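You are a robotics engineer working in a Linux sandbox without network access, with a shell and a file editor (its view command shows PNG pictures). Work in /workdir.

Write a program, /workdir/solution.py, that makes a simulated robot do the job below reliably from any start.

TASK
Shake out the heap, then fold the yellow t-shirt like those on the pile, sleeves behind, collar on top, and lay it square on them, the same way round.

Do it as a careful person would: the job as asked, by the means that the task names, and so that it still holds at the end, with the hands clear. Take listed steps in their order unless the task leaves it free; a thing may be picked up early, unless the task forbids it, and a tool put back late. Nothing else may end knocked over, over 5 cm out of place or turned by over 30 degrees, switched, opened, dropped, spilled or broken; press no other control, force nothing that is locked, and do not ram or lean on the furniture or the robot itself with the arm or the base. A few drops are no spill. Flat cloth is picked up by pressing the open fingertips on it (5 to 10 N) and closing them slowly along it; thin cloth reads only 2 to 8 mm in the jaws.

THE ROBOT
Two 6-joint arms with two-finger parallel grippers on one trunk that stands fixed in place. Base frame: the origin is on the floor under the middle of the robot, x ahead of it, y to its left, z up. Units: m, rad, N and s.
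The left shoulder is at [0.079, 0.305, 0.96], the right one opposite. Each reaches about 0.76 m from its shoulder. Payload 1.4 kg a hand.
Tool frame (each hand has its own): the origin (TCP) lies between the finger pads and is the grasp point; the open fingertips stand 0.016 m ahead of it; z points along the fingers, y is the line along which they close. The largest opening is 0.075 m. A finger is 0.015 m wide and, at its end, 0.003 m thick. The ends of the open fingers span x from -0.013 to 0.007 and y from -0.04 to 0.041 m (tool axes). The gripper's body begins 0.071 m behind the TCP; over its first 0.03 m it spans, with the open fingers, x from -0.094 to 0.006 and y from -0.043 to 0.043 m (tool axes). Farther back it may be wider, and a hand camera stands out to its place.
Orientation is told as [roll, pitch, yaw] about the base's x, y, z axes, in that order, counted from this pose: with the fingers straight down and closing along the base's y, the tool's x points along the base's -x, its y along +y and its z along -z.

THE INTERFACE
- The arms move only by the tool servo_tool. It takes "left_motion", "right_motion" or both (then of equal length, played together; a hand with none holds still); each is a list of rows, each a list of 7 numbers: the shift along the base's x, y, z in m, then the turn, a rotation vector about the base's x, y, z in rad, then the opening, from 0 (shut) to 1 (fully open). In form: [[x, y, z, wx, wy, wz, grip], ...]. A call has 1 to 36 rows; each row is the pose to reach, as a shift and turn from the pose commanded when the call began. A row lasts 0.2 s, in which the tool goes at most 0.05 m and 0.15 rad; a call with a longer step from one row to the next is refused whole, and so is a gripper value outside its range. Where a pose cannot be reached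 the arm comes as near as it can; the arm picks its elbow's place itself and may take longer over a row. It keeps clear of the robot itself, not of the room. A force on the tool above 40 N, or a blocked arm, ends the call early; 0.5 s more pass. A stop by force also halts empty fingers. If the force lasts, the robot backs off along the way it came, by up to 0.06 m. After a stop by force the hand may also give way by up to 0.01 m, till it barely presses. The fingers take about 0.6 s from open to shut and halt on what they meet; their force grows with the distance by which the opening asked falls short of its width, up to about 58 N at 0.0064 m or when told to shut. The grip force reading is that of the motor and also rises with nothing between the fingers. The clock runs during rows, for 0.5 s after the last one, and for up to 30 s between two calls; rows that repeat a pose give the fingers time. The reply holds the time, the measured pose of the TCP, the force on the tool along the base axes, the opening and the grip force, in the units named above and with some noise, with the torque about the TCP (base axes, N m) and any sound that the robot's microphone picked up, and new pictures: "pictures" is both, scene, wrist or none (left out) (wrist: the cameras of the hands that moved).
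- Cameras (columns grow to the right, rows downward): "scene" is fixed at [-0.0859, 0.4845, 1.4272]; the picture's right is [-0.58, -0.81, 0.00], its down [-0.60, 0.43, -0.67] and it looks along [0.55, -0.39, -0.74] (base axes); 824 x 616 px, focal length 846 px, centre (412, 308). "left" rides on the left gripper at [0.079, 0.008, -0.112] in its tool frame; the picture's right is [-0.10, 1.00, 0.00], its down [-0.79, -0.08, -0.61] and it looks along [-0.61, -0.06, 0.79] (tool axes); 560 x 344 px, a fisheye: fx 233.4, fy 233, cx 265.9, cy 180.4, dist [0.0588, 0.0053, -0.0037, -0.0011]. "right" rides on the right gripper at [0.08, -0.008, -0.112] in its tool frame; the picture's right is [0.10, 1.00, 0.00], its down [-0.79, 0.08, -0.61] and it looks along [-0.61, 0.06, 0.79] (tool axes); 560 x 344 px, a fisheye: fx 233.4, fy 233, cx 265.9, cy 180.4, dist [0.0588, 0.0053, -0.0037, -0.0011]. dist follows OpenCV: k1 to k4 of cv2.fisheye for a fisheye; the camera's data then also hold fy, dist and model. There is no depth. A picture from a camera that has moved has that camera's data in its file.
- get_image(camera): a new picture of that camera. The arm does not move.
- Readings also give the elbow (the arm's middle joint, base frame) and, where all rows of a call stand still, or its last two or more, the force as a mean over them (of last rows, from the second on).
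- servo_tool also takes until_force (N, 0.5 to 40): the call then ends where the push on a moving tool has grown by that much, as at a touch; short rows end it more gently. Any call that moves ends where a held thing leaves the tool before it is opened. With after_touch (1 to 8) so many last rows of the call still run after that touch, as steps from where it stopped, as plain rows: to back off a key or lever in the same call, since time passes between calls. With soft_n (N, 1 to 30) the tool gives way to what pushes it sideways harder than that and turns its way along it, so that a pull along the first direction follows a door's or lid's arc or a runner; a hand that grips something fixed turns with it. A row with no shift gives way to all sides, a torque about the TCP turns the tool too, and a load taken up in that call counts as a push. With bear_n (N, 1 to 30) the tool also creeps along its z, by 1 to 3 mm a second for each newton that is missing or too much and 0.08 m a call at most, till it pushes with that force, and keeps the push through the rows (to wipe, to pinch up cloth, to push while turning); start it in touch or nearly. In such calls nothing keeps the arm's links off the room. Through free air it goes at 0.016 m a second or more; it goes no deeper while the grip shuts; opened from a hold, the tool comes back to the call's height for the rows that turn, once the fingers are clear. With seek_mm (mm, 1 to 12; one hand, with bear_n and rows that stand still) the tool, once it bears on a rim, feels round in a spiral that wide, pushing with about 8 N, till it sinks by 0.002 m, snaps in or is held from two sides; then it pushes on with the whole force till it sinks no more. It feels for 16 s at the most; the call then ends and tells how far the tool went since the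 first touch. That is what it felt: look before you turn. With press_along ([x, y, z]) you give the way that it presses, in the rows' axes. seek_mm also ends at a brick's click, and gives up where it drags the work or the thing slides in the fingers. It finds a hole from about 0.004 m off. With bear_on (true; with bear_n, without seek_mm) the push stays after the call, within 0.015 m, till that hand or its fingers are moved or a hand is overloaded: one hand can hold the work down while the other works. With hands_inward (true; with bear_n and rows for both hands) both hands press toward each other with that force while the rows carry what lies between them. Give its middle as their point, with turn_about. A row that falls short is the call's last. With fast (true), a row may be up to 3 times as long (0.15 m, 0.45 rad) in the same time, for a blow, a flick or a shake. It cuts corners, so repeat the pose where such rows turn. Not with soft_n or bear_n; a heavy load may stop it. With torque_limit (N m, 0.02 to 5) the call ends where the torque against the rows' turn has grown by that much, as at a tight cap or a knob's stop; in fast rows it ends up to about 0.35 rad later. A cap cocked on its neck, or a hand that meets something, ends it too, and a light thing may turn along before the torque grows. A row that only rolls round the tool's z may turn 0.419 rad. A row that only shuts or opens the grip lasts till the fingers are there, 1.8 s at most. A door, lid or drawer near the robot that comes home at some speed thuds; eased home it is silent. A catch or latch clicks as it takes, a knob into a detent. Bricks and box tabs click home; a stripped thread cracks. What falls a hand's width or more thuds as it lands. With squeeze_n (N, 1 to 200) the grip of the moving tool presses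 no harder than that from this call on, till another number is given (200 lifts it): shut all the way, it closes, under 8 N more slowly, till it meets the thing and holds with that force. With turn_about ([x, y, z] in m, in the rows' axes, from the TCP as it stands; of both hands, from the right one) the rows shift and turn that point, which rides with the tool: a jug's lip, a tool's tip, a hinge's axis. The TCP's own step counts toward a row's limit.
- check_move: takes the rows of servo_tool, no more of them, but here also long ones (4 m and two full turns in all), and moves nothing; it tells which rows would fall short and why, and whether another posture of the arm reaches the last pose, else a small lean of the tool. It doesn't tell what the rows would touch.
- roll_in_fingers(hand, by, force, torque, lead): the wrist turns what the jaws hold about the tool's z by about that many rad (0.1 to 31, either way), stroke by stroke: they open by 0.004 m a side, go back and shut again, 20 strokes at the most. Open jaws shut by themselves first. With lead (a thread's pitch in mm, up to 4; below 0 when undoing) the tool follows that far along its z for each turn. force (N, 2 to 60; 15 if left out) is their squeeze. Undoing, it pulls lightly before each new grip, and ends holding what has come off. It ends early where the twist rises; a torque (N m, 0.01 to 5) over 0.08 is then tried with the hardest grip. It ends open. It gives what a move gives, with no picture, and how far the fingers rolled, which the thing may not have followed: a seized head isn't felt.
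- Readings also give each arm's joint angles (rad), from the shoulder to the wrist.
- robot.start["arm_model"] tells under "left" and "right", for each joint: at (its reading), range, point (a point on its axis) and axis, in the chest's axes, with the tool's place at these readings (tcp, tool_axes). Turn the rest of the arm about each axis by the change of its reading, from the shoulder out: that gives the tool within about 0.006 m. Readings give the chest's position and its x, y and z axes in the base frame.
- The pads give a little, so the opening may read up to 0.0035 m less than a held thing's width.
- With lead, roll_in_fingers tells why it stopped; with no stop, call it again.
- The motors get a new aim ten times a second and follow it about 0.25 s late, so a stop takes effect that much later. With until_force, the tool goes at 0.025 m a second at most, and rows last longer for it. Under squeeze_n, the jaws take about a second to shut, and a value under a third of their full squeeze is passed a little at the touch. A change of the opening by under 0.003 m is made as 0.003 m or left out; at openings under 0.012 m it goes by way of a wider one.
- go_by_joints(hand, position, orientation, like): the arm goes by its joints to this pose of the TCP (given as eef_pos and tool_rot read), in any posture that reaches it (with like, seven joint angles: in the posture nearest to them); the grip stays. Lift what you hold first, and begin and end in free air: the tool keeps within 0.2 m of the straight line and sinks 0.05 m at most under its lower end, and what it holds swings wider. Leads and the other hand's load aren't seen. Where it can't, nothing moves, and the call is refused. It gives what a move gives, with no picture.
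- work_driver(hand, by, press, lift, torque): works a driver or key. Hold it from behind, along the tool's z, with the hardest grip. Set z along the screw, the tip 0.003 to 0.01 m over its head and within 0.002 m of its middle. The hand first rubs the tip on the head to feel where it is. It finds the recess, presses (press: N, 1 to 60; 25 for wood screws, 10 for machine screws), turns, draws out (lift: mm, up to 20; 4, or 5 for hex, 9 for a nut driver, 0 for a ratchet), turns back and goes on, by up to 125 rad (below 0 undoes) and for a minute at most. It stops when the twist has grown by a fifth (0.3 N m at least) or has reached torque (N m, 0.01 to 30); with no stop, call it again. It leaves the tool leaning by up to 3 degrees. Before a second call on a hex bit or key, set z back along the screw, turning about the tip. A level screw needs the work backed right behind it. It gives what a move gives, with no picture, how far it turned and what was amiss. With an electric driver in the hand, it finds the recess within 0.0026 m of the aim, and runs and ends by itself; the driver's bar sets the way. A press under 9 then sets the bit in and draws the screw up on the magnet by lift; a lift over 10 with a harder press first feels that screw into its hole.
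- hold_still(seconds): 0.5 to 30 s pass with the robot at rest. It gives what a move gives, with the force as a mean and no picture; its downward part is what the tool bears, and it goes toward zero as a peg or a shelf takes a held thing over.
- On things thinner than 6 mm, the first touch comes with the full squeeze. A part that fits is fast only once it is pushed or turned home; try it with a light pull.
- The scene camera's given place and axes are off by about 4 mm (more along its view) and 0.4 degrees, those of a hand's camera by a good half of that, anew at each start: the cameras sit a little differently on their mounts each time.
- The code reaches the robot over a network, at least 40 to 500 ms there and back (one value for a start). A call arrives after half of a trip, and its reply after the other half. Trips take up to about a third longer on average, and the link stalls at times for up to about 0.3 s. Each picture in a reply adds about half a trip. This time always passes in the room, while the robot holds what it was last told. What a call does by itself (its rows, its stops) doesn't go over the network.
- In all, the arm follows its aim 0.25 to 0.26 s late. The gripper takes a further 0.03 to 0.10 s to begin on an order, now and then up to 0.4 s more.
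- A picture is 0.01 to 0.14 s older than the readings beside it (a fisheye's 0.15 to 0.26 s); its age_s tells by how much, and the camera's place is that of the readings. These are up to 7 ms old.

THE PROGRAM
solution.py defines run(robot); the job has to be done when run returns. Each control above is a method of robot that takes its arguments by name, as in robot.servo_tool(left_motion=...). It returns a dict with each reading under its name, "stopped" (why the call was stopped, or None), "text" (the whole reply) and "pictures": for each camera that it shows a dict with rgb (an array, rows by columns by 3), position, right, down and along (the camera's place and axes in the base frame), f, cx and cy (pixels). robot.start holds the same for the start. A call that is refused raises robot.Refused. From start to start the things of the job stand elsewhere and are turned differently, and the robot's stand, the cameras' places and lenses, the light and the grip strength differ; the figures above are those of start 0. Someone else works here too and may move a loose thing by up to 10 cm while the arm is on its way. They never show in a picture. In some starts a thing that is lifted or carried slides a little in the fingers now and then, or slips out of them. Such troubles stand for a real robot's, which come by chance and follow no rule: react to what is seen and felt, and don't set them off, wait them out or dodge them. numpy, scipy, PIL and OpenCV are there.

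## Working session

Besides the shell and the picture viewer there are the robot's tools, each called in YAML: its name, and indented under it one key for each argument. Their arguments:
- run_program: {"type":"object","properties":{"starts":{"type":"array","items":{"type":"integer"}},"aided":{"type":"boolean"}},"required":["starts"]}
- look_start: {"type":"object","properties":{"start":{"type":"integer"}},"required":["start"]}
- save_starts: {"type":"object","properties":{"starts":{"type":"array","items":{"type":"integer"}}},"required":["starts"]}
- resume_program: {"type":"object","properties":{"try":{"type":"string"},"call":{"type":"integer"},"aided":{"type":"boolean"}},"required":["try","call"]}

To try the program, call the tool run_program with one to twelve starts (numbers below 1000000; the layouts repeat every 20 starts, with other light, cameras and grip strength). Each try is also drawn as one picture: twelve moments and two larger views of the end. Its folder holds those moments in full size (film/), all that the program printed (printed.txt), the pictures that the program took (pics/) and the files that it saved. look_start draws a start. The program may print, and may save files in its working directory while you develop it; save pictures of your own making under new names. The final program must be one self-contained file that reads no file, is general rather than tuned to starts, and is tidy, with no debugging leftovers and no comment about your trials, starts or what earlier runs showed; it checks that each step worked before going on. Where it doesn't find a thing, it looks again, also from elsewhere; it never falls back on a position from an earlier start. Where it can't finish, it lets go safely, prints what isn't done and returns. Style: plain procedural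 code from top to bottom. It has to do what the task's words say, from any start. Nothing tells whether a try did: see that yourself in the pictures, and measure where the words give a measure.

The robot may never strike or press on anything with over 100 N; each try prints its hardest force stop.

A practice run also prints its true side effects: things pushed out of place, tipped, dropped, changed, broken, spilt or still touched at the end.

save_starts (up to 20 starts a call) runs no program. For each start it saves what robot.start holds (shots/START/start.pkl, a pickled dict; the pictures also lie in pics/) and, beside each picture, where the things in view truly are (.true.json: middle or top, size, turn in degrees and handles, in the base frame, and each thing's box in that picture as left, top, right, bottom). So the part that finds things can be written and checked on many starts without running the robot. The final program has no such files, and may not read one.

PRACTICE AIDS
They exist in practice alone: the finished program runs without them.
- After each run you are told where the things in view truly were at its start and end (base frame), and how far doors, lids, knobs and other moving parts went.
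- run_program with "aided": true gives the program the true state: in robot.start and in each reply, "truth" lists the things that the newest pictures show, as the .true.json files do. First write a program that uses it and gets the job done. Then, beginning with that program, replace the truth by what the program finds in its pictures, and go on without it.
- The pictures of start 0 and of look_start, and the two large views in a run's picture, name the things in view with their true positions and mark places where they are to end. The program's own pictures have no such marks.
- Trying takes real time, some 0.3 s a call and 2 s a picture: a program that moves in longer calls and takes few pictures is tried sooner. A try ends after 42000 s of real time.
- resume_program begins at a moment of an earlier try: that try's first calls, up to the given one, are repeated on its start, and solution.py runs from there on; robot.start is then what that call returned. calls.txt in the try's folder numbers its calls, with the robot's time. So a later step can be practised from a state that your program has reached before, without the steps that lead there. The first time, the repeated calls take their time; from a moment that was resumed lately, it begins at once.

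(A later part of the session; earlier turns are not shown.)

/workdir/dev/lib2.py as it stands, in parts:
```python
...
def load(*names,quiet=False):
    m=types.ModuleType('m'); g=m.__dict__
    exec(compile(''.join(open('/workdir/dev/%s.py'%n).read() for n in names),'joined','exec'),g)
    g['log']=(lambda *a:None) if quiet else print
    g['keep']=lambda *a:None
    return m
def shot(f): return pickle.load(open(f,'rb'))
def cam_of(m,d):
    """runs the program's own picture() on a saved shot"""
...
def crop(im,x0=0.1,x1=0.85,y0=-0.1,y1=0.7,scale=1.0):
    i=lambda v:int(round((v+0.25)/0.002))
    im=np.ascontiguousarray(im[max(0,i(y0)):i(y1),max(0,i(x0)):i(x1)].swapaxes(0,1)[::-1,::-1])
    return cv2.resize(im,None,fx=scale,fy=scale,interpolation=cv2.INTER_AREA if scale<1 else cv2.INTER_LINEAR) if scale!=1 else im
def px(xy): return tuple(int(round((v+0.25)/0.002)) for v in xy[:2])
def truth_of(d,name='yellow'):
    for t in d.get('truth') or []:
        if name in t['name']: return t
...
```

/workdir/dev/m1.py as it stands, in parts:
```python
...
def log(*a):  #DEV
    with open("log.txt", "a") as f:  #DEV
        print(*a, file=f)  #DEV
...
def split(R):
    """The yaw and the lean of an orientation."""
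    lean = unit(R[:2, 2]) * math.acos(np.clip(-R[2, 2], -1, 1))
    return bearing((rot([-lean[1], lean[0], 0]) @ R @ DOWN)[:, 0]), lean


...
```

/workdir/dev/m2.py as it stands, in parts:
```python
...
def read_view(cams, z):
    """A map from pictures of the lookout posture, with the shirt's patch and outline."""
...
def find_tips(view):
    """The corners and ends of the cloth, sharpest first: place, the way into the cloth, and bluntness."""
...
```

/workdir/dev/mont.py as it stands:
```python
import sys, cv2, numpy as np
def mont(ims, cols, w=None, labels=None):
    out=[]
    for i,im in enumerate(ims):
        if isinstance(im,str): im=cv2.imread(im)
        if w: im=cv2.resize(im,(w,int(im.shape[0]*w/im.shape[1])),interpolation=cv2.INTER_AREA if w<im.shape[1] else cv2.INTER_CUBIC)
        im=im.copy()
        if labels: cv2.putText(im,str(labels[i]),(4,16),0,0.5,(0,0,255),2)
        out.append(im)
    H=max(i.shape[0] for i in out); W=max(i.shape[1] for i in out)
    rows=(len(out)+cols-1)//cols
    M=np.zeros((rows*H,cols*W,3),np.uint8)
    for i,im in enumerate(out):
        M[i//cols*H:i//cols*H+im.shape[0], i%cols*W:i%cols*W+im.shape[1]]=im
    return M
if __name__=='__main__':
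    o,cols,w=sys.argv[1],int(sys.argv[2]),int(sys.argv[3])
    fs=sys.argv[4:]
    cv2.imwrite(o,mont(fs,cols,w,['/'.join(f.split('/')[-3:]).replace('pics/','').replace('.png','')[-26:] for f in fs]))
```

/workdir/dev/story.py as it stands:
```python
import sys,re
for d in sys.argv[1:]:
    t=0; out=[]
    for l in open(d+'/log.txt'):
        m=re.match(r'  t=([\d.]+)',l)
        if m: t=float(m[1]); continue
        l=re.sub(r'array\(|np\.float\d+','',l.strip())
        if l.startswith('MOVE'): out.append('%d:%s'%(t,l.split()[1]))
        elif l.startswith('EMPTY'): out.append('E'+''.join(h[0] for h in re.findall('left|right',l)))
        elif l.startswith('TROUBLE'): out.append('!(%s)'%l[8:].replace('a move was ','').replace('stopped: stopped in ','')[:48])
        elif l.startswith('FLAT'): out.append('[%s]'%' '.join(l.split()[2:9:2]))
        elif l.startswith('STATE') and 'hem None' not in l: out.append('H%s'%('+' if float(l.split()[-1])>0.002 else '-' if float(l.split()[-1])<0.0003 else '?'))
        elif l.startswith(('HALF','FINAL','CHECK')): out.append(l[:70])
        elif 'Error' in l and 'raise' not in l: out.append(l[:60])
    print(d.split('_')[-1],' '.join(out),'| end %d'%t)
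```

View /workdir/view/a.png

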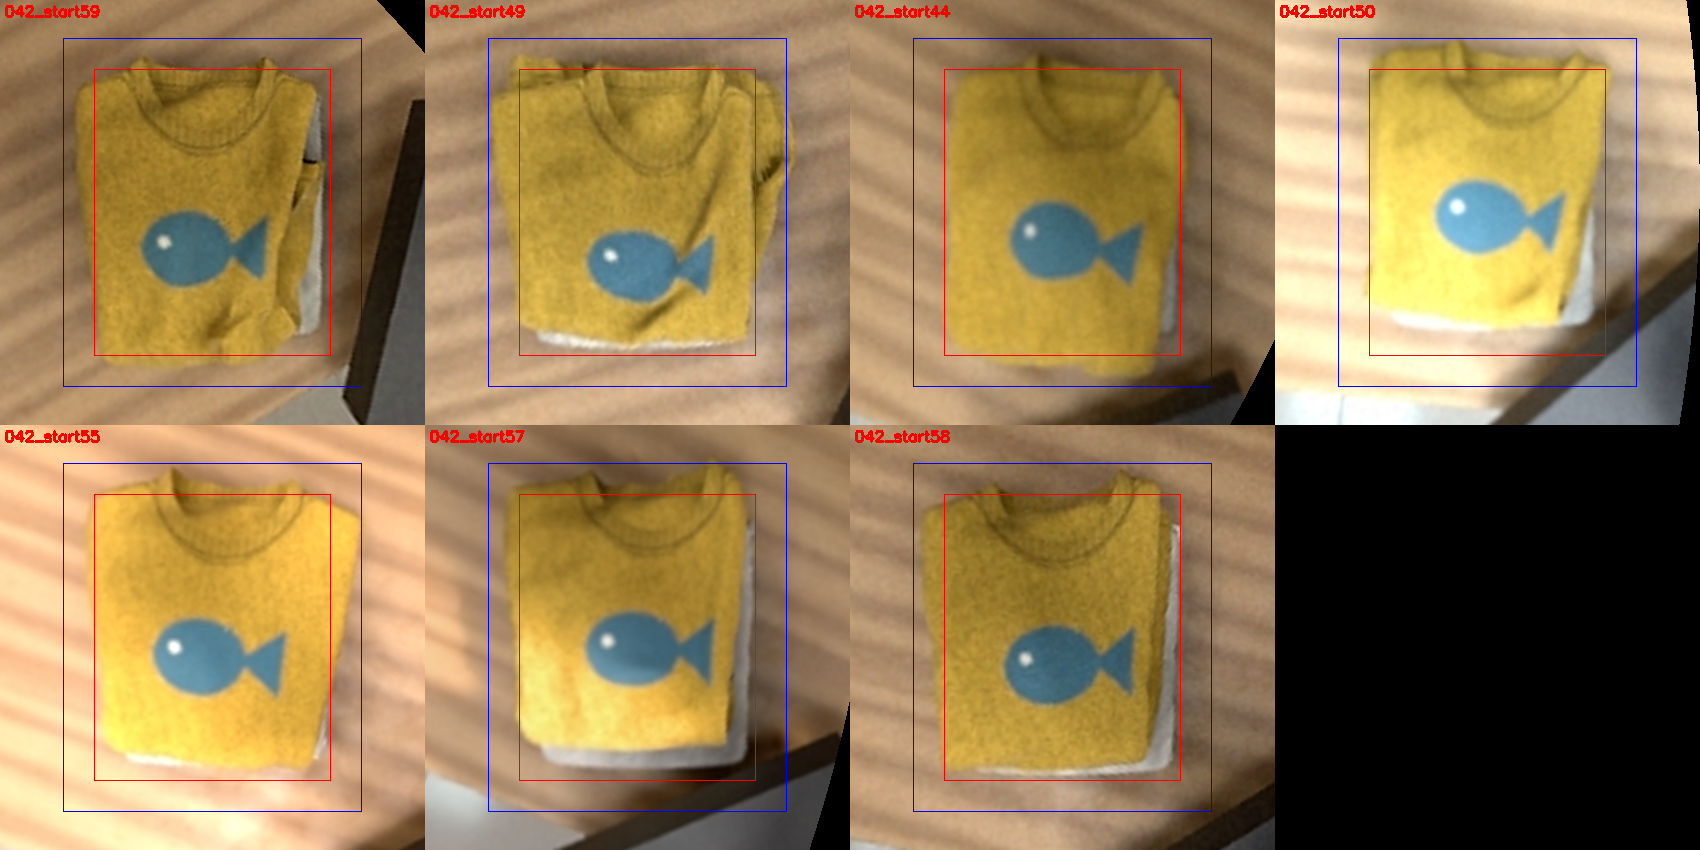

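```bash
cd /workdir && python3 dev/story.py runs/042_start*; for s in 52 44 50 54; do echo "=== $s"; grep -B7 "TROUBLE an arm" runs/042_start$s/log.txt | cut -c1-260; done
```

```text
start44 3:tip 29:tip 56:pair El 85:pair !(an arm fell short of its goal) 104:tip 131:tip 155:pair H- 178:hem H+ 209:change H- 242:hem H- [1.000 1.00 0.409 0.17] 273:corner 291:sleeve 309:corner 326:sleeve 342:half HALF [0.184 0.228] [-0.095  0.145] [0.089 0.373] 360:flip CHECK [0.088 0.087 0.117 0.115] [0.093 0.091 0.122 0.124] 388:tow CHECK [0.087 0.088 0.116 0.113] [0.093 0.09  0.121 0.12 ] 412:lay FINAL sizes [-0.009  0.008] edges [-0.007 -0.     0.003  0.007] out [0 | end 443
start45 3:tip 34:tip 63:pair 91:tip 121:tip 150:pair 178:pair El El !(row 8 (right hand): the held thing left the tool) 214:tip 243:tip 268:pair 295:pair 321:pair 350:pair H- 375:hem H+ 401:change SystemError: time cap | end 434
start47 4:tip 31:tip 59:tip 84:pair 110:pair H- 137:hem !(the shirt slipped out of the fingers) 162:tip 190:tip 217:pair 241:pair El H- 274:hem H- [0.950 1.00 0.381 0.00] 304:hem H- [0.906 0.86 0.354 0.00] 331:hem H- [0.927 1.00 0.379 0.00] 357:hem !(the shirt slipped out of the fingers) 383:tip 411:tip SystemError: time cap | end 434
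start49 3:tip 33:tip 61:pair 86:pair H- 113:hem H+ 137:change H- 172:hem 205:tip 234:tip El 268:pair 294:pair H- 323:hem H+ 347:change 381:hem H- [0.996 0.90 0.407 0.26] 411:corner 430:sleeve El 454:tuck 473:tuck 491:corner 508:corner 525:sleeve 544:half HALF [0.205 0.242] [-0.101  0.161] [0.104 0.404] 563:flip CHECK [0.098 0.101 0.105 0.108] [0.105 0.117 0.112 0.112] 593:towon FINAL sizes [ 0.033 -0.014] edges [ 0.013  0.019  0.004 -0.017] out [0 | end 633
start50 3:tip 32:tip 59:pair 87:pair H- 115:pair H- 147:hem H+ 173:change !(an arm fell short of its goal) H+ 187:change !(an arm fell short of its goal) H+ 200:tip 231:pair 259:pair H- 287:hem H- [1.000 1.00 0.413 0.17] 315:corner 336:sleeve 356:corner 376:sleeve 396:half HALF [0.175 0.214] [-0.089  0.151] [0.086 0.366] 419:flip CHECK [0.09  0.093 0.104 0.114] [0.099 0.106 0.113 0.117] 452:tow CHECK [0.094 0.092 0.111 0.105] [0.102 0.1   0.119 0.108] 478:lay FINAL sizes [-0.014 -0.02 ] edges [-0.003 -0.009  0.015 -0.032] out [0 | end 515
start52 4:tip 36:tip 68:pair 95:pair 126:pair 161:pair 195:tip 233:tip 265:pair 294:pair H- 330:hem H+ 359:change H- 402:hem !(an arm fell short of its goal) 411:tip SystemError: time cap | end 440
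start54 3:tip 29:tip 54:pair 77:pair H- 100:hem H- [0.928 0.06 0.381 0.00] 127:hem H- [0.991 1.00 0.380 0.00] 154:hem H- [0.984 1.00 0.383 0.00] 180:hem !(an arm fell short of its goal) H- 192:tip 222:pair H- 248:hem H+ 277:change H- 312:hem !(an arm fell short of its goal) H- 320:hem !(an arm fell short of its goal) H- 328:tip 356:pair H- 381:hem H? 412:hem SystemError: time cap | end 436
start55 3:tip 28:tip 53:pair 77:tip 103:tip 129:pair H? 154:hem H+ 180:change 216:hem H- [0.980 0.36 0.384 0.00] 246:hem H- [0.999 0.97 0.395 0.00] 276:hem H- [1.000 1.00 0.399 0.09] 303:corner 321:sleeve 340:corner 357:sleeve 375:half HALF [0.193 0.215] [-0.105  0.15 ] [0.089 0.365] 395:flip CHECK [0.092 0.096 0.112 0.113] [0.102 0.101 0.12  0.117] 424:tow CHECK [0.094 0.094 0.109 0.112] [0.104 0.101 0.116 0.114] 448:lay FINAL sizes [ 0.013 -0.01 ] edges [-0.002  0.014  0.009 -0.016] out [0 | end 479
start57 3:tip 30:tip 57:pair 88:pair H- 113:hem H- [1.000 1.00 0.421 0.37] 137:corner 153:sleeve 172:corner 189:sleeve 206:half HALF [0.179 0.217] [-0.087  0.145] [0.092 0.362] 227:flip CHECK [0.089 0.089 0.108 0.112] [0.097 0.098 0.118 0.113] 256:tow CHECK [0.09  0.09  0.107 0.108] [0.099 0.1   0.118 0.111] 279:lay FINAL sizes [-0.009 -0.016] edges [ 0.003 -0.016  0.017 -0.033] out [0 !(the shirt does not lie neatly on the pile) 348:tip 375:tip 402:pair SystemError: time cap | end 422
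start58 3:tip 32:tip 61:pair Er 98:pair 129:pair 156:pair El !(the shirt slipped out of the fingers) 188:tip 216:tip 246:pair 271:pair H- 299:hem H- [1.000 1.00 0.431 0.31] 326:corner 345:sleeve 364:corner 382:sleeve 401:half HALF [0.187 0.216] [-0.087  0.162] [0.1   0.379] 418:flip CHECK [0.093 0.084 0.112 0.113] [0.095 0.116 0.123 0.117] 450:tow CHECK [0.089 0.085 0.111 0.112] [0.097 0.119 0.12  0.115] 475:lay FINAL sizes [-0.004 -0.011] edges [ 0.009 -0.014  0.006 -0.015] out [0 | end 508
start59 4:tip 37:tip 70:pair 100:pair H- 131:hem H+ 161:change H- 201:hem H- [1.000 1.00 0.411 0.19] 239:corner 261:sleeve El 288:corner 311:sleeve 332:half HALF [0.186 0.223] [-0.093  0.152] [0.093 0.375] 352:flip CHECK [0.085 0.084 0.116 0.113] [0.091 0.094 0.123 0.12 ] 388:towon FINAL sizes [-0.007  0.005] edges [ 0.009 -0.015  0.002  0.002] out [0 | end 430
start62 3:tip 28:tip 52:pair 76:pair H- 101:hem Er H+ 131:change H- 166:hem H- [1.000 1.00 0.400 0.19] 194:corner 212:sleeve 230:corner 248:sleeve 265:half !(the shirt slipped out of the fingers) 283:tip 307:tip 333:pair 355:pair H- 379:hem H+ 404:change El SystemError: time cap | end 439
=== 52
   room {'left': array([ 0.127, -0.08 ]), 'right': array([-0.127,  0.08 ])} [np.float64(0.07299647642091706), np.float64(0.07761895920345296)]
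MOVE hem
   room {'left': array([ 0.127, -0.08 ]), 'right': array([-0.127,  0.08 ])} [np.float64(0.07299647642091706), np.float64(0.07761895920345296)]
PINCH left (array([0.28 , 0.163]), array([0.533, 0.846])) (-0.5621303741142929, array([0.048, 0.076])) r 0.256 opening 0.040
PINCH right (array([0.501, 0.025]), array([0.533, 0.846])) (2.5699710606499515, array([ 0.225, -0.037])) r 0.550 opening 0.040
  t=407.1 (10s) left to [0.278 0.166 0.816] y-0.6 [0.  0.1] err [ 0.037 -0.022  0.083] [-0.119 -0.101  0.385] F [0.2, -0.4, 2.3] open 0.0402   
  t=407.1 (10s) right to [0.505 0.023 0.818] y2.4 [ 0.2 -0. ] err [-0.002 -0.03   0.04 ] [ 0.041  0.011 -0.181] F [8.5, 7.6, 0.0] open 0.0396  ['row 15 (row 15: the arm would meet the other arm; short by 0.009 m and 0.052 rad)'] 
TROUBLE an arm fell short of its goal
=== 44
  t=95.0 (15s) left to [0.642 0.396 0.751] y-0.1 [ 0.5 -0.2] err [ 0.004 -0.002  0.005] [ 0.001 -0.011 -0.009] F [0.0, -1.2, 4.8] open 0.0463   
  t=95.0 (15s) right to [0.252 0.249 0.761] y1.9 [-0.1  0.6] err [-0.003  0.001  0.004] [0.005 0.02  0.005] F [0.0, -2.2, 9.0] open 0.0463   
  t=95.8 (16s) left to [0.642 0.396 0.748] y-0.1 [ 0.5 -0.2] err [ 0.005 -0.002  0.007] [-0.003 -0.015 -0.012] F [-9.5, -1.4, 6.7] open 0.0463   
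  t=97.4 (55s) left to [0.638 0.374 0.748] y-0.1 [ 0.5 -0.2] err [0.012 0.004 0.008] [ 0.012 -0.052 -0.011] F [6.1, 4.5, 5.3] open 0.0048   
  t=97.4 (55s) right to [0.274 0.256 0.761] y1.9 [-0.1  0.6] err [-0.001  0.008  0.006] [0.029 0.01  0.004] F [-4.2, -9.3, 5.8] open 0.0024   
  t=98.5 (31s) left to [0.311 0.491 1.21 ] y0.9 [0.5 0.6] err [ 0.336 -0.116 -0.392] [-0.15   0.163 -0.908] F [2.7, 0.5, -2.2] open 0.0046  ['row 2 (row 2: the arm would meet the other arm; short by 0.014 m and 0.017 rad)'] 
  t=98.5 (31s) right to [0.209 0.109 1.21 ] y2.9 [0.3 0.6] err [ 0.063  0.155 -0.392] [ 0.048  0.843 -0.656] F [-0.7, -0.5, -3.0] open 0.0024  ['row 2 (row 2: the arm would meet the other arm; short by 0.023 m and 0.052 rad)'] 
TROUBLE an arm fell short of its goal
=== 50
  t=178.8 (8s) left to [0.326 0.412 0.818] y1.1 [ 0.  -0.2] err [-0.002 -0.001  0.001] [0.007 0.002 0.006] F [-0.3, -0.7, 2.0] open 0.0398   
  t=178.8 (8s) right to [0.232 0.152 0.816] y1.3 [0.1 0. ] err [ 0.002 -0.     0.001] [0.005 0.002 0.005] F [-2.6, -7.6, 0.4] open 0.075   
shift left [-0.    -0.004] agree 0.99
shift right [-0.004  0.012] agree 0.97
eps [ 0.004 -0.015 -0.034]
  t=181.6 (6s) left to [0.326 0.408 0.753] y1.1 [ 0.  -0.2] err [-0.     0.001  0.009] [ 0.008 -0.004 -0.003] F [-0.3, 0.9, 1.8] open 0.0398   
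  t=181.6 (6s) right to [0.211 0.163 0.756] y-0.9 [-0.1  0.3] err [ 0.013 -0.013  0.051] [-0.1   -0.531  1.916] F [3.6, 11.2, -1.4] open 0.04  ["row 3 (row 3: the arm would meet the robot's body; short by 0.006 m and 0.122 rad)"] 
TROUBLE an arm fell short of its goal
--
  t=192.2 (9s) left to [0.326 0.41  0.818] y1.1 [ 0.  -0.2] err [-0. -0.  0.] [0.007 0.001 0.011] F [0.2, 0.8, 3.7] open 0.0398   
  t=192.2 (9s) right to [0.232 0.152 0.816] y1.3 [0.1 0. ] err [-0.004  0.001  0.004] [0.001 0.013 0.002] F [-0.1, 0.1, 1.4] open 0.0748   
shift left [-0.    -0.002] agree 0.99
shift right [-0.002  0.008] agree 0.97
eps [ 0.005 -0.015 -0.033]
  t=194.8 (3s) left to [0.326 0.408 0.753] y1.1 [ 0.  -0.2] err [0.002 0.    0.017] [-0.003  0.    -0.001] F [-0.9, 1.5, 2.8] open 0.0398   
  t=194.8 (3s) right to [0.213 0.159 0.756] y-0.9 [-0.1  0.3] err [ 0.011 -0.009  0.057] [-0.099 -0.537  2.023] F [3.8, 11.6, -0.5] open 0.0398  ["row 2 (row 2: the arm would meet the robot's body; short by 0.004 m and 0.087 rad)"] 
TROUBLE an arm fell short of its goal
=== 54
  t=185.0 (9s) left to [0.322 0.431 0.818] y1.1 [ 0.  -0.2] err [-0.005  0.004  0.002] [0.008 0.008 0.01 ] F [-0.7, -0.9, 2.7] open 0.0403   
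  t=185.0 (9s) right to [0.233 0.168 0.817] y1.4 [0.1 0.1] err [ 0.001 -0.001  0.001] [ 0.007 -0.002  0.006] F [-2.8, -9.5, -0.4] open 0.0746   
shift left [-0.002 -0.   ] agree 0.97
shift right [-0.01   0.002] agree 0.93
eps [-0.004  0.029 -0.034]
  t=187.1 (5s) left to [0.32  0.431 0.753] y1.1 [ 0.  -0.2] err [0.001 0.002 0.011] [ 0.     0.002 -0.001] F [0.0, 0.0, 2.1] open 0.0403   
  t=187.1 (5s) right to [0.206 0.169 0.757] y-0.9 [-0.2  0.4] err [ 0.018 -0.005  0.05 ] [-0.037 -0.681  1.888] F [4.8, 12.1, -2.1] open 0.0395  ["row 3 (row 3: the arm would meet the robot's body; short by 0.005 m and 0.122 rad)"] 
TROUBLE an arm fell short of its goal
--
   room {'left': array([ 0.134, -0.068]), 'right': array([-0.134,  0.068])} [np.float64(0.05677105715263124), np.float64(0.0593536917857845)]
MOVE hem
   room {'left': array([ 0.134, -0.068]), 'right': array([-0.134,  0.068])} [np.float64(0.05677105715263124), np.float64(0.0593536917857845)]
PINCH left (array([0.282, 0.111]), array([0.439, 0.899])) (-0.4544454147703037, array([0.04 , 0.081])) r 0.288 opening 0.040
PINCH right (array([ 0.507, -0.002]), array([0.439, 0.899])) (2.6808326866806875, array([0.165, 0.019])) r 0.539 opening 0.040
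  t=316.3 (8s) left to [0.279 0.113 0.816] y-0.5 [0.  0.1] err [ 0.028 -0.01   0.066] [-0.084 -0.069  0.256] F [-3.5, 3.2, -0.1] open 0.04   
  t=316.3 (8s) right to [ 0.51  -0.004  0.818] y2.4 [0.2 0. ] err [-0.002 -0.021  0.039] [ 0.025  0.016 -0.129] F [-5.4, -4.4, -0.5] open 0.04  ['row 15 (row 15: the arm would meet the other arm; short by 0.024 m and 0.122 rad)'] 
TROUBLE an arm fell short of its goal
--
   room {'left': array([ 0.134, -0.068]), 'right': array([-0.134,  0.068])} [np.float64(0.05687249771878022), np.float64(0.05687249771878022)]
MOVE hem
   room {'left': array([ 0.134, -0.068]), 'right': array([-0.134,  0.068])} [np.float64(0.05687249771878022), np.float64(0.05687249771878022)]
PINCH left (array([0.282, 0.11 ]), array([0.439, 0.899])) (-0.4544454147703052, array([0.04 , 0.081])) r 0.290 opening 0.040
PINCH right (array([ 0.507, -0.004]), array([0.439, 0.899])) (2.680832686680686, array([0.165, 0.019])) r 0.538 opening 0.040
  t=324.5 (10s) left to [0.28  0.112 0.816] y-0.5 [0.  0.1] err [ 0.027 -0.01   0.067] [-0.079 -0.063  0.259] F [0.1, 0.3, 2.2] open 0.0403   
  t=324.5 (10s) right to [ 0.51  -0.006  0.818] y2.4 [0.2 0. ] err [-0.002 -0.019  0.04 ] [ 0.014  0.013 -0.127] F [-3.6, -2.7, 0.6] open 0.0398  ['row 15 (row 15: the arm would meet the other arm; short by 0.021 m and 0.122 rad)'] 
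TROUBLE an arm fell short of its goal
```

```bash
cd /workdir && cat dev/stages.py; cat dev/lib2.py | head -70; ls runs/042_start54 | head -70
```

```text
"""stages.py runs... -> flat, sides done, half, flipped, final for each run (rows)"""
import sys; sys.path.insert(0,'/workdir/dev')
from lib2 import *
import final
m=final.m; ims=[]; names=[]
def rect(cam,turn,fr,z,hu,hw,step):
    pts=m.world(np.stack(np.meshgrid(-np.arange(-hu,hu,step),-np.arange(-hw,hw,step)),-1),fr)
    P=(np.dstack([pts,np.full(pts.shape[:2],z)])-cam['tcp'])@m.rot(cam['axes']@turn)+cam['tcp']
    pix=m.project(cam,P).astype(np.float32)
    return np.ascontiguousarray(cv2.remap(cam['rgb'],pix[...,0],pix[...,1],cv2.INTER_CUBIC)[...,::-1]), (lambda q:(int((hu-q[0])/step),int((hw-q[1])/step)))
rows=[]
for r in sys.argv[1:]:
    g=lambda t:sorted(glob.glob(r+'/shot_*_left_%s.pkl'%t))
    if not g('half'): continue
    row=[]; step=0.0015
    dh=shot(g('half')[-1]); fr=dh['frame']; mid=(m.world([0,0.21],fr),fr[1])
    sides=g('side')
    for f,z,hu in ((g('after_hem')[-1],0.744,0.27),(sides[-1],0.75,0.16),(g('half')[-1],0.755,0.16)):
        d=shot(f); im,P=rect(cam_of(m,d),d['eps'],mid,z,hu,0.24,step)
        cv2.rectangle(im,P((0.0945,0.215)),P((-0.0945,-0.21)),(0,0,255),1); row.append(im)
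    for k,f in enumerate(g('flipped')[:2]):
        d=shot(f); cam=cam_of(m,d)
        if k==0: fo=m.find_folded(m.read_view([cam],0.755),'yellow',np.pi+np.arange(-1,1.01,0.1)); fo=(fo[0],np.array([-1.,0]))
        else: fo=m.find_folded(m.read_view([cam_of(m,shot(g('pile')[-1]))],m.PILE_Z-0.01),'pale'); cam=cam_of(m,d)
        im,P=rect(cam,d['eps'],fo,(0.755,0.79)[k],0.16,0.24,step); cv2.rectangle(im,P((0.0945,0.1145)),P((-0.0945,-0.1145)),(0,0,255),1); row.append(im)
    while len(row)<5: row.append(np.zeros_like(row[1]))
    row=np.hstack(row); cv2.putText(row,r.split('/')[-1],(4,14),0,0.5,(0,0,255),1); rows.append(row)
cv2.imwrite('/workdir/view/a.png',np.vstack(rows))
import sys,glob,pickle,numpy as np,cv2,types
sys.path.insert(0,'/workdir/dev')
from mont import mont
def load(*names,quiet=False):
    m=types.ModuleType('m'); g=m.__dict__
    exec(compile(''.join(open('/workdir/dev/%s.py'%n).read() for n in names),'joined','exec'),g)
    g['log']=(lambda *a:None) if quiet else print
    g['keep']=lambda *a:None
    return m
def shot(f): return pickle.load(open(f,'rb'))
def cam_of(m,d):
    """runs the program's own picture() on a saved shot"""
    h=d['hand']; p,R=d['pose']
    class Rb:
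        def get_image(s,camera): return dict(pictures={h:d['cam']})
    m.S.update(robot=Rb(),reply={h+'_eef_pos':p,h+'_tool_rot':m.Rotation.from_matrix(R@m.DOWN).as_euler('xyz'),h+'_opening':d['opening']})
    cam=m.picture(h)
    if 'weight' in d: m.S.update(weight=d['weight'],evidence=d['evidence'])
    else: m.S.update(weight=np.eye(3)*400,evidence=400*cam['axes'].T@d.get('turn',np.zeros(3)))
    return cam
def crop(im,x0=0.1,x1=0.85,y0=-0.1,y1=0.7,scale=1.0):
    i=lambda v:int(round((v+0.25)/0.002))
    im=np.ascontiguousarray(im[max(0,i(y0)):i(y1),max(0,i(x0)):i(x1)].swapaxes(0,1)[::-1,::-1])
    return cv2.resize(im,None,fx=scale,fy=scale,interpolation=cv2.INTER_AREA if scale<1 else cv2.INTER_LINEAR) if scale!=1 else im
def px(xy): return tuple(int(round((v+0.25)/0.002)) for v in xy[:2])
def truth_of(d,name='yellow'):
    for t in d.get('truth') or []:
        if name in t['name']: return t
def name(f): return f.split('/')[-2][4:]+' '+f.split('/')[-1][5:-4].replace('_left','').replace('_right','R')
def box(m,im,frame,hw,w0,w1,col):
    cv2.polylines(im,[np.int32([px(m.world(q,frame)) for q in ((hw,w0),(hw,w1),(-hw,w1),(-hw,w0))])],True,col,1)
calls.txt
film
film.png
log.txt
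pics
printed.txt
shot_001_003_left_after_None.pkl
shot_002_007_left_hover.pkl
shot_003_018_scene_hang.pkl
shot_004_029_left_after_tip.pkl
shot_005_033_left_hover.pkl
shot_006_043_scene_hang.pkl
shot_007_054_left_after_tip.pkl
shot_008_058_left_hover.pkl
shot_009_058_right_hover.pkl
shot_010_068_scene_hang.pkl
shot_011_077_left_after_pair.pkl
shot_012_081_left_hover.pkl
shot_013_081_right_hover.pkl
shot_014_091_scene_hang.pkl
shot_015_100_left_after_pair.pkl
shot_016_105_left_hover.pkl
shot_017_105_right_hover.pkl
shot_018_116_scene_hang.pkl
shot_019_127_left_after_hem.pkl
shot_020_132_left_hover.pkl
shot_021_132_right_hover.pkl
shot_022_145_scene_hang.pkl
shot_023_154_left_after_hem.pkl
shot_024_158_left_hover.pkl
shot_025_158_right_hover.pkl
shot_026_170_scene_hang.pkl
shot_027_180_left_after_hem.pkl
shot_028_185_left_hover.pkl
shot_029_185_right_hover.pkl
shot_030_192_left_after_failed.pkl
shot_031_196_left_hover.pkl
shot_032_209_scene_hang.pkl
shot_033_220_left_after_tip.pkl
shot_034_222_left_more.pkl
shot_035_228_left_hover.pkl
shot_036_228_right_hover.pkl
shot_037_237_scene_hang.pkl
shot_038_248_left_after_pair.pkl
shot_039_253_left_hover.pkl
shot_040_253_right_hover.pkl
shot_041_266_scene_hang.pkl
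shot_042_277_left_after_hem.pkl
shot_043_282_left_hover.pkl
shot_044_282_right_hover.pkl
shot_045_293_scene_hang.pkl
shot_046_312_left_after_change.pkl
shot_047_320_left_after_failed.pkl
shot_048_328_left_after_failed.pkl
shot_049_333_left_hover.pkl
shot_050_346_scene_hang.pkl
shot_051_356_left_after_tip.pkl
shot_052_361_left_hover.pkl
shot_053_361_right_hover.pkl
shot_054_371_scene_hang.pkl
shot_055_381_left_after_pair.pkl
shot_056_387_left_hover.pkl
shot_057_387_right_hover.pkl
shot_058_401_scene_hang.pkl
shot_059_412_left_after_hem.pkl
shot_060_417_left_hover.pkl
shot_061_417_right_hover.pkl
shot_062_430_scene_hang.pkl
solution.py
```

```bash
cd /workdir && cat > dev/after.py <<'EOF'
"""after.py cols scale runs[:from:to]... -> table views after each move"""
import sys; sys.path.insert(0,'/workdir/dev')
from lib2 import *
m=load('m1','m2',quiet=True); ims=[]; names=[]
for a in sys.argv[3:]:
    r,*t=a.split(':'); t=[int(x) for x in t] or [0,9999]
    for f in sorted(glob.glob(r+'/shot_*_left_after_*.pkl')):
        d=shot(f)
        if not t[0]<=d['t']<=t[1] or d['tag']=='after_None': continue
        v=m.read_view([cam_of(m,d)],0.746); im=np.ascontiguousarray(v['top'][...,::-1])
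        tr=truth_of(d)
        if tr:
            for k,c in enumerate(tr['own_corners']): cv2.circle(im,px(c),3,((0,0,255),(0,0,255),(255,0,0),(255,0,0))[k],-1)
            cv2.circle(im,px(tr['neck']),3,(0,255,0),-1)
        ims.append(crop(im,0.16,0.8,-0.1,0.62,float(sys.argv[2]))); names.append('%s %d %s'%(r[-2:],d['t'],d['tag'][6:]))
cv2.imwrite('/workdir/view/a.png',mont(ims,int(sys.argv[1]),None,names))
EOF
python3 dev/after.py 6 0.85 runs/042_start54:95:200 runs/042_start47:270:360 runs/042_start55:150:310 runs/042_start49:130:210
```

```text
(no output)
```

View /workdir/view/a.png

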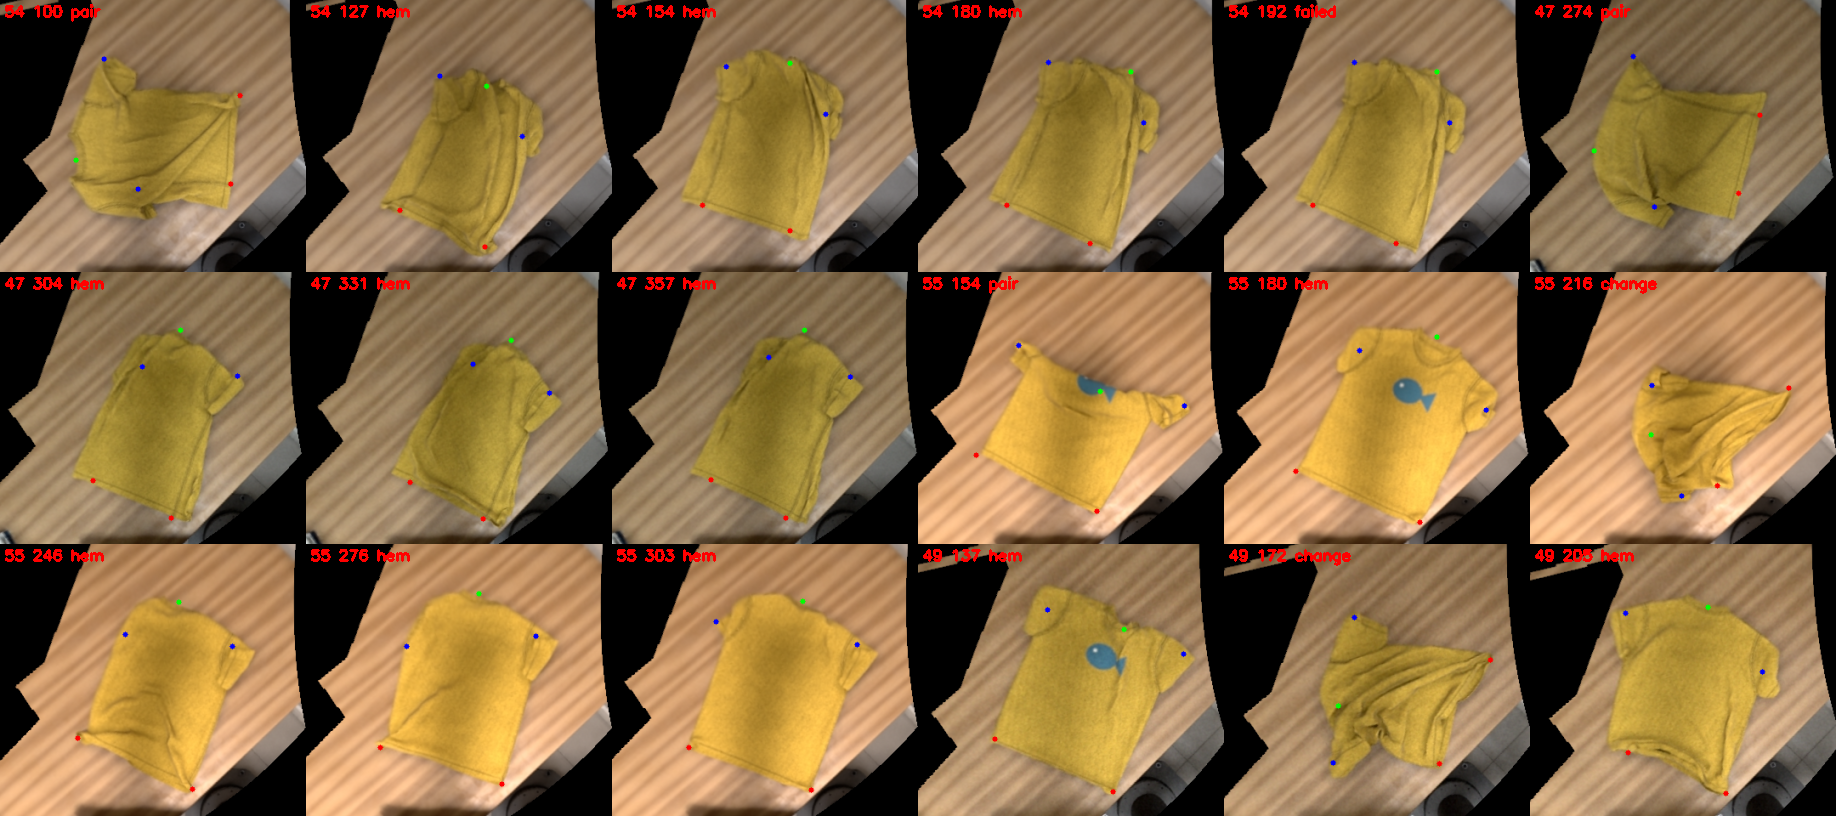

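```bash
cd /workdir && python3 dev/story.py runs/028_start* | sed 's/ [0-9]*:corner.*| end/ ... end/' ; python3 dev/after.py 7 0.72 runs/042_start52:60:335 runs/042_start45:60:380 runs/042_start58:55:160
```

```text
start25 4:tip 44:tip H+ 82:hem H+ 114:change H- 158:hem H- [1.000 0.88 0.421 0.30] ... end 402
start28 3:tip 37:tip 69:pair H- 102:hem H- [1.000 0.88 0.418 0.17] ... end 333
start29 3:tip 39:tip 69:pair !(the shirt slipped out of the fingers) 99:tip 134:tip 167:pair 198:pair !(an arm fell short of its goal) 205:tip 242:tip 273:pair 306:pair 340:pair SystemError: time cap | end 366
start32 3:tip 37:tip 65:pair El El 110:pair H- 140:hem H- [1.000 1.00 0.427 0.37] ... end 396
start33 3:tip !(row 2 (left hand): the force on the tool passed ) 37:tip !(the shirt slipped out of the fingers) 60:tip 94:tip 126:pair El El 166:pair H- 197:hem H- [1.000 1.00 0.434 0.27] ... end 400
start35 3:tip 34:tip 59:pair 85:pair H- 114:hem !(row 12 (left hand): the arm was blocked (arm nea) H- 122:hem !(row 12 (left hand): the arm was blocked (arm nea) H- 131:hem !(row 12 (left hand): the arm was blocked (arm nea) H- 140:tip 172:pair 202:pair 233:pair 263:pair H- 291:hem H+ 321:change SystemError: time cap | end 359
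start36 4:tip 34:tip 59:pair 87:pair H- 116:hem H- [1.000 1.00 0.405 0.09] ... end 328
start38 3:tip 32:tip 62:pair Er !(the shirt slipped out of the fingers) 93:tip 124:tip 153:pair 181:pair 212:pair Er 246:pair El H- 285:hem H+ 316:change SystemError: time cap | end 352
start40 3:tip 35:tip 61:pair 92:pair H- 123:hem H- [1.000 1.00 0.404 0.35] ... end 330
start41 3:tip 34:tip 62:tip 88:tip 119:pair 143:pair H- 175:hem H- [1.000 1.00 0.428 0.26] ... end 406
start42 4:tip 33:tip 67:pair 95:pair 129:pair !(an arm fell short of its goal) 137:tip 175:tip H- 204:hem H+ 243:change H- 283:hem H- [1.000 1.00 0.409 0.05] ... end 531
start43 4:tip 29:tip 57:pair 80:pair H- 111:hem Er H+ 143:change 181:hem H- [0.996 0.49 0.404 0.05] 216:hem H- [1.000 1.00 0.404 0.30] ... end 428
```

View /workdir/view/a.png

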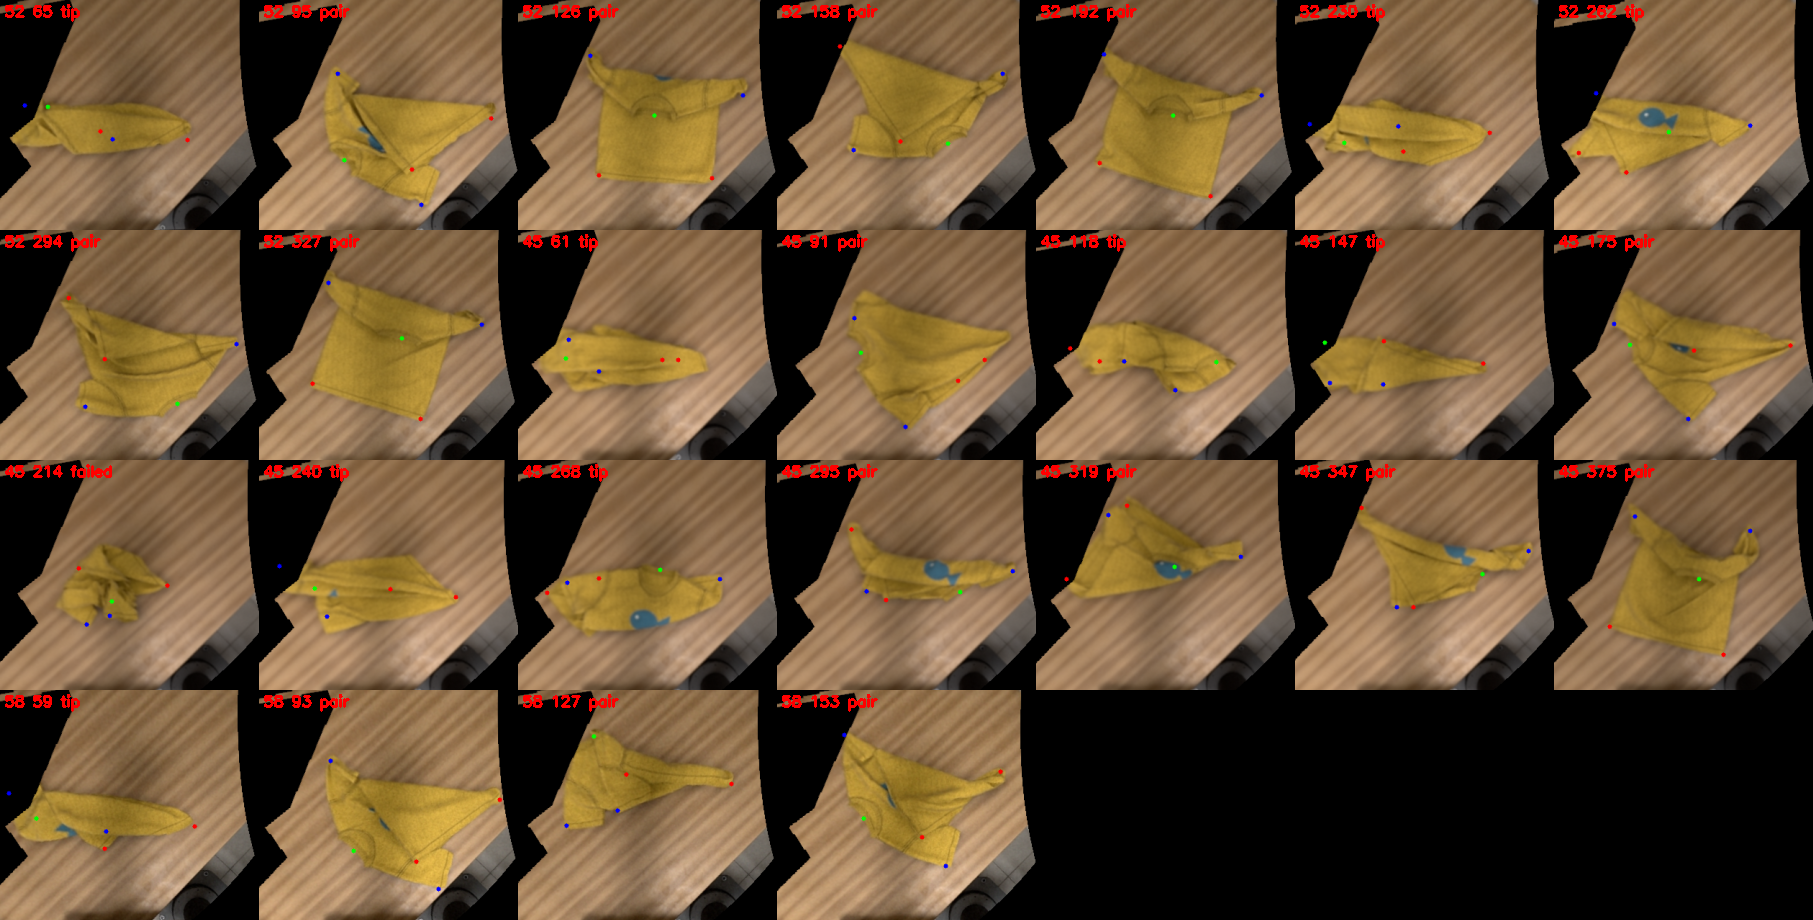

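```bash
cd /workdir && grep -E "hem\?|STATE|peak|strip|MOVE" runs/042_start52/log.txt | cut -c1-200 | head -40; echo; grep -E "hem\?|STATE|peak|strip|MOVE|PINCH|EMPTY|shift" runs/042_start58/log.txt | cut -c1-200 | sed -n 8,48p; ls dev/*.py /tmp/t*.py | tr '\n' ' '
```

```text
STATE None hem None print 0.0
MOVE tip
   hem? [0.448 0.526] [0.516 0.27 ] score -0.03 body 0.91 straight 0.21 beside 0.76 width 0.265 seam -0.006
STATE tip hem None print 0.0
MOVE tip
STATE tip hem None print 0.0
   strip 0.5014299552280457
MOVE pair
   hem? [0.23  0.152] [0.38 0.42] score 0.36 body 0.90 straight 0.19 beside 0.46 width 0.307 seam 0.008
STATE pair hem None print 0.000632
   peak 0.30369445266232303 (array([0.23 , 0.152]), array([0.926, 0.378])) (array([0.612, 0.408]), array([-0.958, -0.287]))
MOVE pair
   hem? [ 0.562 -0.018] [0.298 0.082] score 0.39 body 0.92 straight 0.10 beside 0.22 width 0.282 seam 0.000
   hem? [0.31  0.398] [0.578 0.418] score 0.36 body 0.98 straight 0.34 beside 0.31 width 0.269 seam -0.005
   hem? [0.298 0.082] [0.31  0.398] score 0.69 body 1.00 straight 0.35 beside 0.00 width 0.316 seam -0.007
STATE pair hem None print 0.0
   peak 0.3306359384153752 (array([0.31 , 0.398]), array([ 0.655, -0.755])) (array([ 0.562, -0.018]), array([-0.153,  0.988]))
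MOVE pair
   hem? [0.362 0.186] [0.388 0.422] score 0.24 body 0.98 straight 0.27 beside 0.50 width 0.237 seam 0.009
STATE pair hem None print 0.0
   peak 0.26445101364852885 (array([0.388, 0.422]), array([ 0.392, -0.92 ])) (array([ 0.602, -0.012]), array([-0.842,  0.54 ]))
MOVE pair
   hem? [ 0.546 -0.006] [0.25 0.14] score 0.52 body 0.89 straight 0.18 beside 0.01 width 0.330 seam -0.006
   hem? [0.35  0.454] [0.664 0.442] score 0.47 body 0.89 straight 0.04 beside 0.12 width 0.314 seam -0.005
   hem? [0.35  0.454] [0.59  0.426] score 0.04 body 0.97 straight 0.05 beside 0.60 width 0.242 seam -0.003
   hem? [0.25 0.14] [0.35  0.454] score 0.80 body 1.00 straight 0.50 beside 0.00 width 0.330 seam 0.002
STATE pair hem None print 0.0
MOVE tip
STATE tip hem None print 0.0
MOVE tip
   hem? [0.392 0.154] [0.318 0.432] score 0.47 body 1.00 straight 0.54 beside 0.42 width 0.288 seam -0.001
STATE tip hem None print 0.002744
   strip 0.5077203954934251
MOVE pair
   hem? [0.282 0.166] [0.316 0.408] score 0.13 body 0.99 straight 0.17 beside 0.51 width 0.244 seam -0.006
STATE pair hem None print 0.0
   peak 0.28227250266053805 (array([0.316, 0.408]), array([ 0.335, -0.942])) (array([ 0.496, -0.038]), array([-0.371,  0.929]))
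MOVE pair
   hem? [ 0.54  -0.002] [0.272 0.17 ] score 0.55 body 0.92 straight 0.18 beside 0.06 width 0.318 seam -0.003
   hem? [0.368 0.474] [0.684 0.428] score 0.61 body 0.96 straight 0.24 beside 0.00 width 0.319 seam -0.008

MOVE tip
PINCH left (array([0.384, 0.49 ]), array([-0.137, -0.991])) (-0.1369474688782273, array([-0.012, -0.089])) r 0.370 opening 0.051
shift left [-0.014  0.004] agree 0.97
STATE tip hem None print 0.0004919999999999999
   strip 0.5386241732414171
MOVE pair
PINCH left (array([0.53 , 0.614]), array([-0.558, -0.83 ])) (-0.16594184829095612, array([ 0.535, -0.186])) r 0.554 opening 0.046
PINCH right (array([0.434, 0.084]), array([0.083, 0.997])) (-0.0988137403983888, array([0.356, 0.057])) r 0.538 opening 0.046
shift left [-0.008 -0.008] agree 0.97
shift right [-0.014 -0.02 ] agree 0.96
EMPTY ['right']
shift right [-0.008  0.002] agree 0.91
STATE pair hem None print 1.2e-05
   peak 0.26941613653578056 (array([0.308, 0.322]), array([ 0.796, -0.605])) (array([ 0.522, -0.048]), array([-0.674,  0.739]))
MOVE pair
PINCH left (array([0.308, 0.322]), array([ 0.796, -0.605])) (0.9179522640935072, array([ 0.029, -0.11 ])) r 0.249 opening 0.046
PINCH right (array([ 0.522, -0.048]), array([-0.674,  0.739])) (0.7263325771841093, array([0.148, 0.254])) r 0.524 opening 0.046
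shift left [-0.002  0.006] agree 0.99
shift right [-0.008 -0.004] agree 0.95
   hem? [0.414 0.48 ] [0.646 0.462] score 0.28 body 0.95 straight 0.16 beside 0.20 width 0.233 seam -0.000
STATE pair hem None print 0.0
   peak 0.2694148057604072 (array([0.414, 0.48 ]), array([ 0.804, -0.594])) (array([0.562, 0.022]), array([-0.3  ,  0.954]))
MOVE pair
PINCH left (array([0.414, 0.48 ]), array([ 0.804, -0.594])) (0.9314586316033069, array([ 0.031, -0.11 ])) r 0.396 opening 0.046
PINCH right (array([0.562, 0.022]), array([-0.3  ,  0.954])) (0.27884681001353684, array([0.511, 0.245])) r 0.594 opening 0.046
shift left [-0.002  0.006] agree 0.98
shift right [-0.006 -0.014] agree 0.97
   hem? [0.31  0.138] [0.392 0.356] score 0.27 body 0.98 straight 0.39 beside 0.53 width 0.233 seam 0.013
STATE pair hem None print 3.9999999999999996e-05
   peak 0.2640675574024231 (array([0.31 , 0.138]), array([0.841, 0.541])) (array([0.68 , 0.444]), array([-0.695, -0.719]))
MOVE pair
PINCH left (array([0.68 , 0.444]), array([-0.695, -0.719])) (0.16159661191700112, array([0.636, 0.006])) r 0.611 opening 0.046
PINCH right (array([0.31 , 0.138]), array([0.841, 0.541])) (-0.9991602838053617, array([0.076, 0.049])) r 0.509 opening 0.046
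shift left [ 0.018 -0.   ] agree 0.90
shift right [-0.    -0.008] agree 0.97
EMPTY ['left']
shift left [0.01  0.006] agree 0.97
STATE failed hem None print 4e-06
MOVE tip
PINCH left (array([0.262, 0.578]), array([ 0.882, -0.471])) (1.0802708905152367, array([ 0.079, -0.042])) r 0.342 opening 0.051
shift left [-0.006  0.006] agree 0.96
/tmp/t1.py /tmp/t10.py /tmp/t11.py /tmp/t12.py /tmp/t13.py /tmp/t14.py /tmp/t15.py /tmp/t16.py /tmp/t17.py /tmp/t18.py /tmp/t19.py /tmp/t2.py /tmp/t20.py /tmp/t21.py /tmp/t22.py /tmp/t23.py /tmp/t24.py /tmp/t25.py /tmp/t3.py /tmp/t4.py /tmp/t5.py /tmp/t6.py /tmp/t7.py /tmp/t8.py /tmp/t9.py /tmp/t_body.py /tmp/t_body2.py /tmp/t_body3.py /tmp/t_ch.py /tmp/t_dry.py /tmp/t_follow.py /tmp/t_h.py /tmp/t_pile.py /tmp/t_size.py /tmp/t_tow.py dev/act2.py dev/after.py dev/ba.py dev/base.py dev/big.py dev/devlog.py dev/ed.py dev/fake.py dev/fake2.py dev/final.py dev/geo.py dev/jaws.py dev/lay.py dev/lib.py dev/lib2.py dev/m1.py dev/m2.py dev/m3.py dev/m4.py dev/mont.py dev/motion.py dev/near.py dev/onpile.py dev/pack.py dev/pinches.py dev/raw.py dev/res.py dev/seq.py dev/shapes.py dev/sides.py dev/sidev.py dev/sol019.py dev/stages.py dev/story.py dev/t_dry.py dev/tmp1.py dev/tops.py dev/tow.py dev/towv.py dev/truthpile.py dev/v.py dev/vision.py dev/way.py dev/x_lip.py dev/x_pinch.py dev/x_ping.py dev/x_place.py dev/x_probe.py dev/x_stack.py dev/x_tow.py dev/x_wide.py dev/zoom.py 
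```

```bash
cd /workdir && cat > dev/pairs.py <<'EOF'
import sys,re; sys.path.insert(0,'/workdir/dev')
from lib2 import *
m=load('m1','m2',quiet=True); ims=[]; names=[]
for r in sys.argv[1:]:
    L=open(r+'/log.txt').read().split('\n'); fs=sorted(glob.glob(r+'/shot_*_left_after_*.pkl'))
    for i,f in enumerate(fs):
        if 'after_pair' not in f or 'after_pair' in fs[i-1]: continue
        d=shot(f); n=int(f.split('shot_')[1][:3])
        k=next(j for j,l in enumerate(L) if l.startswith('SNAP %d '%n))
        pin=[l for l in L[k:k+40] if l.startswith('PINCH')][:2]; mv=next((l for l in L[k:k+40] if l.startswith('MOVE')),'MOVE -')
        v=m.read_view([cam_of(m,d)],0.748); im=np.ascontiguousarray(v['top'][...,::-1])
        for t in m.find_tips(v): cv2.circle(im,px(t[0]),5,(255,255,255),1)
        for l in pin[:1 if 'tip' in mv else 2]:
            xy=[float(x) for x in re.findall(r'-?\d*\.\d*',l.split('array([')[1])[:2]]; cv2.circle(im,px(xy),9,(255,0,255),2)
        tr=truth_of(d)
        if tr:
            for k,c in enumerate(tr['own_corners']): cv2.circle(im,px(c),3,((0,0,255),(0,0,255),(255,0,0),(255,0,0))[k],-1)
            cv2.circle(im,px(tr['neck']),3,(0,255,0),-1)
        ims.append(crop(im,0.16,0.74,-0.12,0.58,0.66)); names.append('%s %d %s'%(r[-2:],d['t'],mv[5:]))
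cv2.imwrite('/workdir/view/a.png',mont(ims,8,None,names)); print(len(ims))
EOF
python3 dev/pairs.py runs/028_start* runs/042_start*
```

```text
37
```

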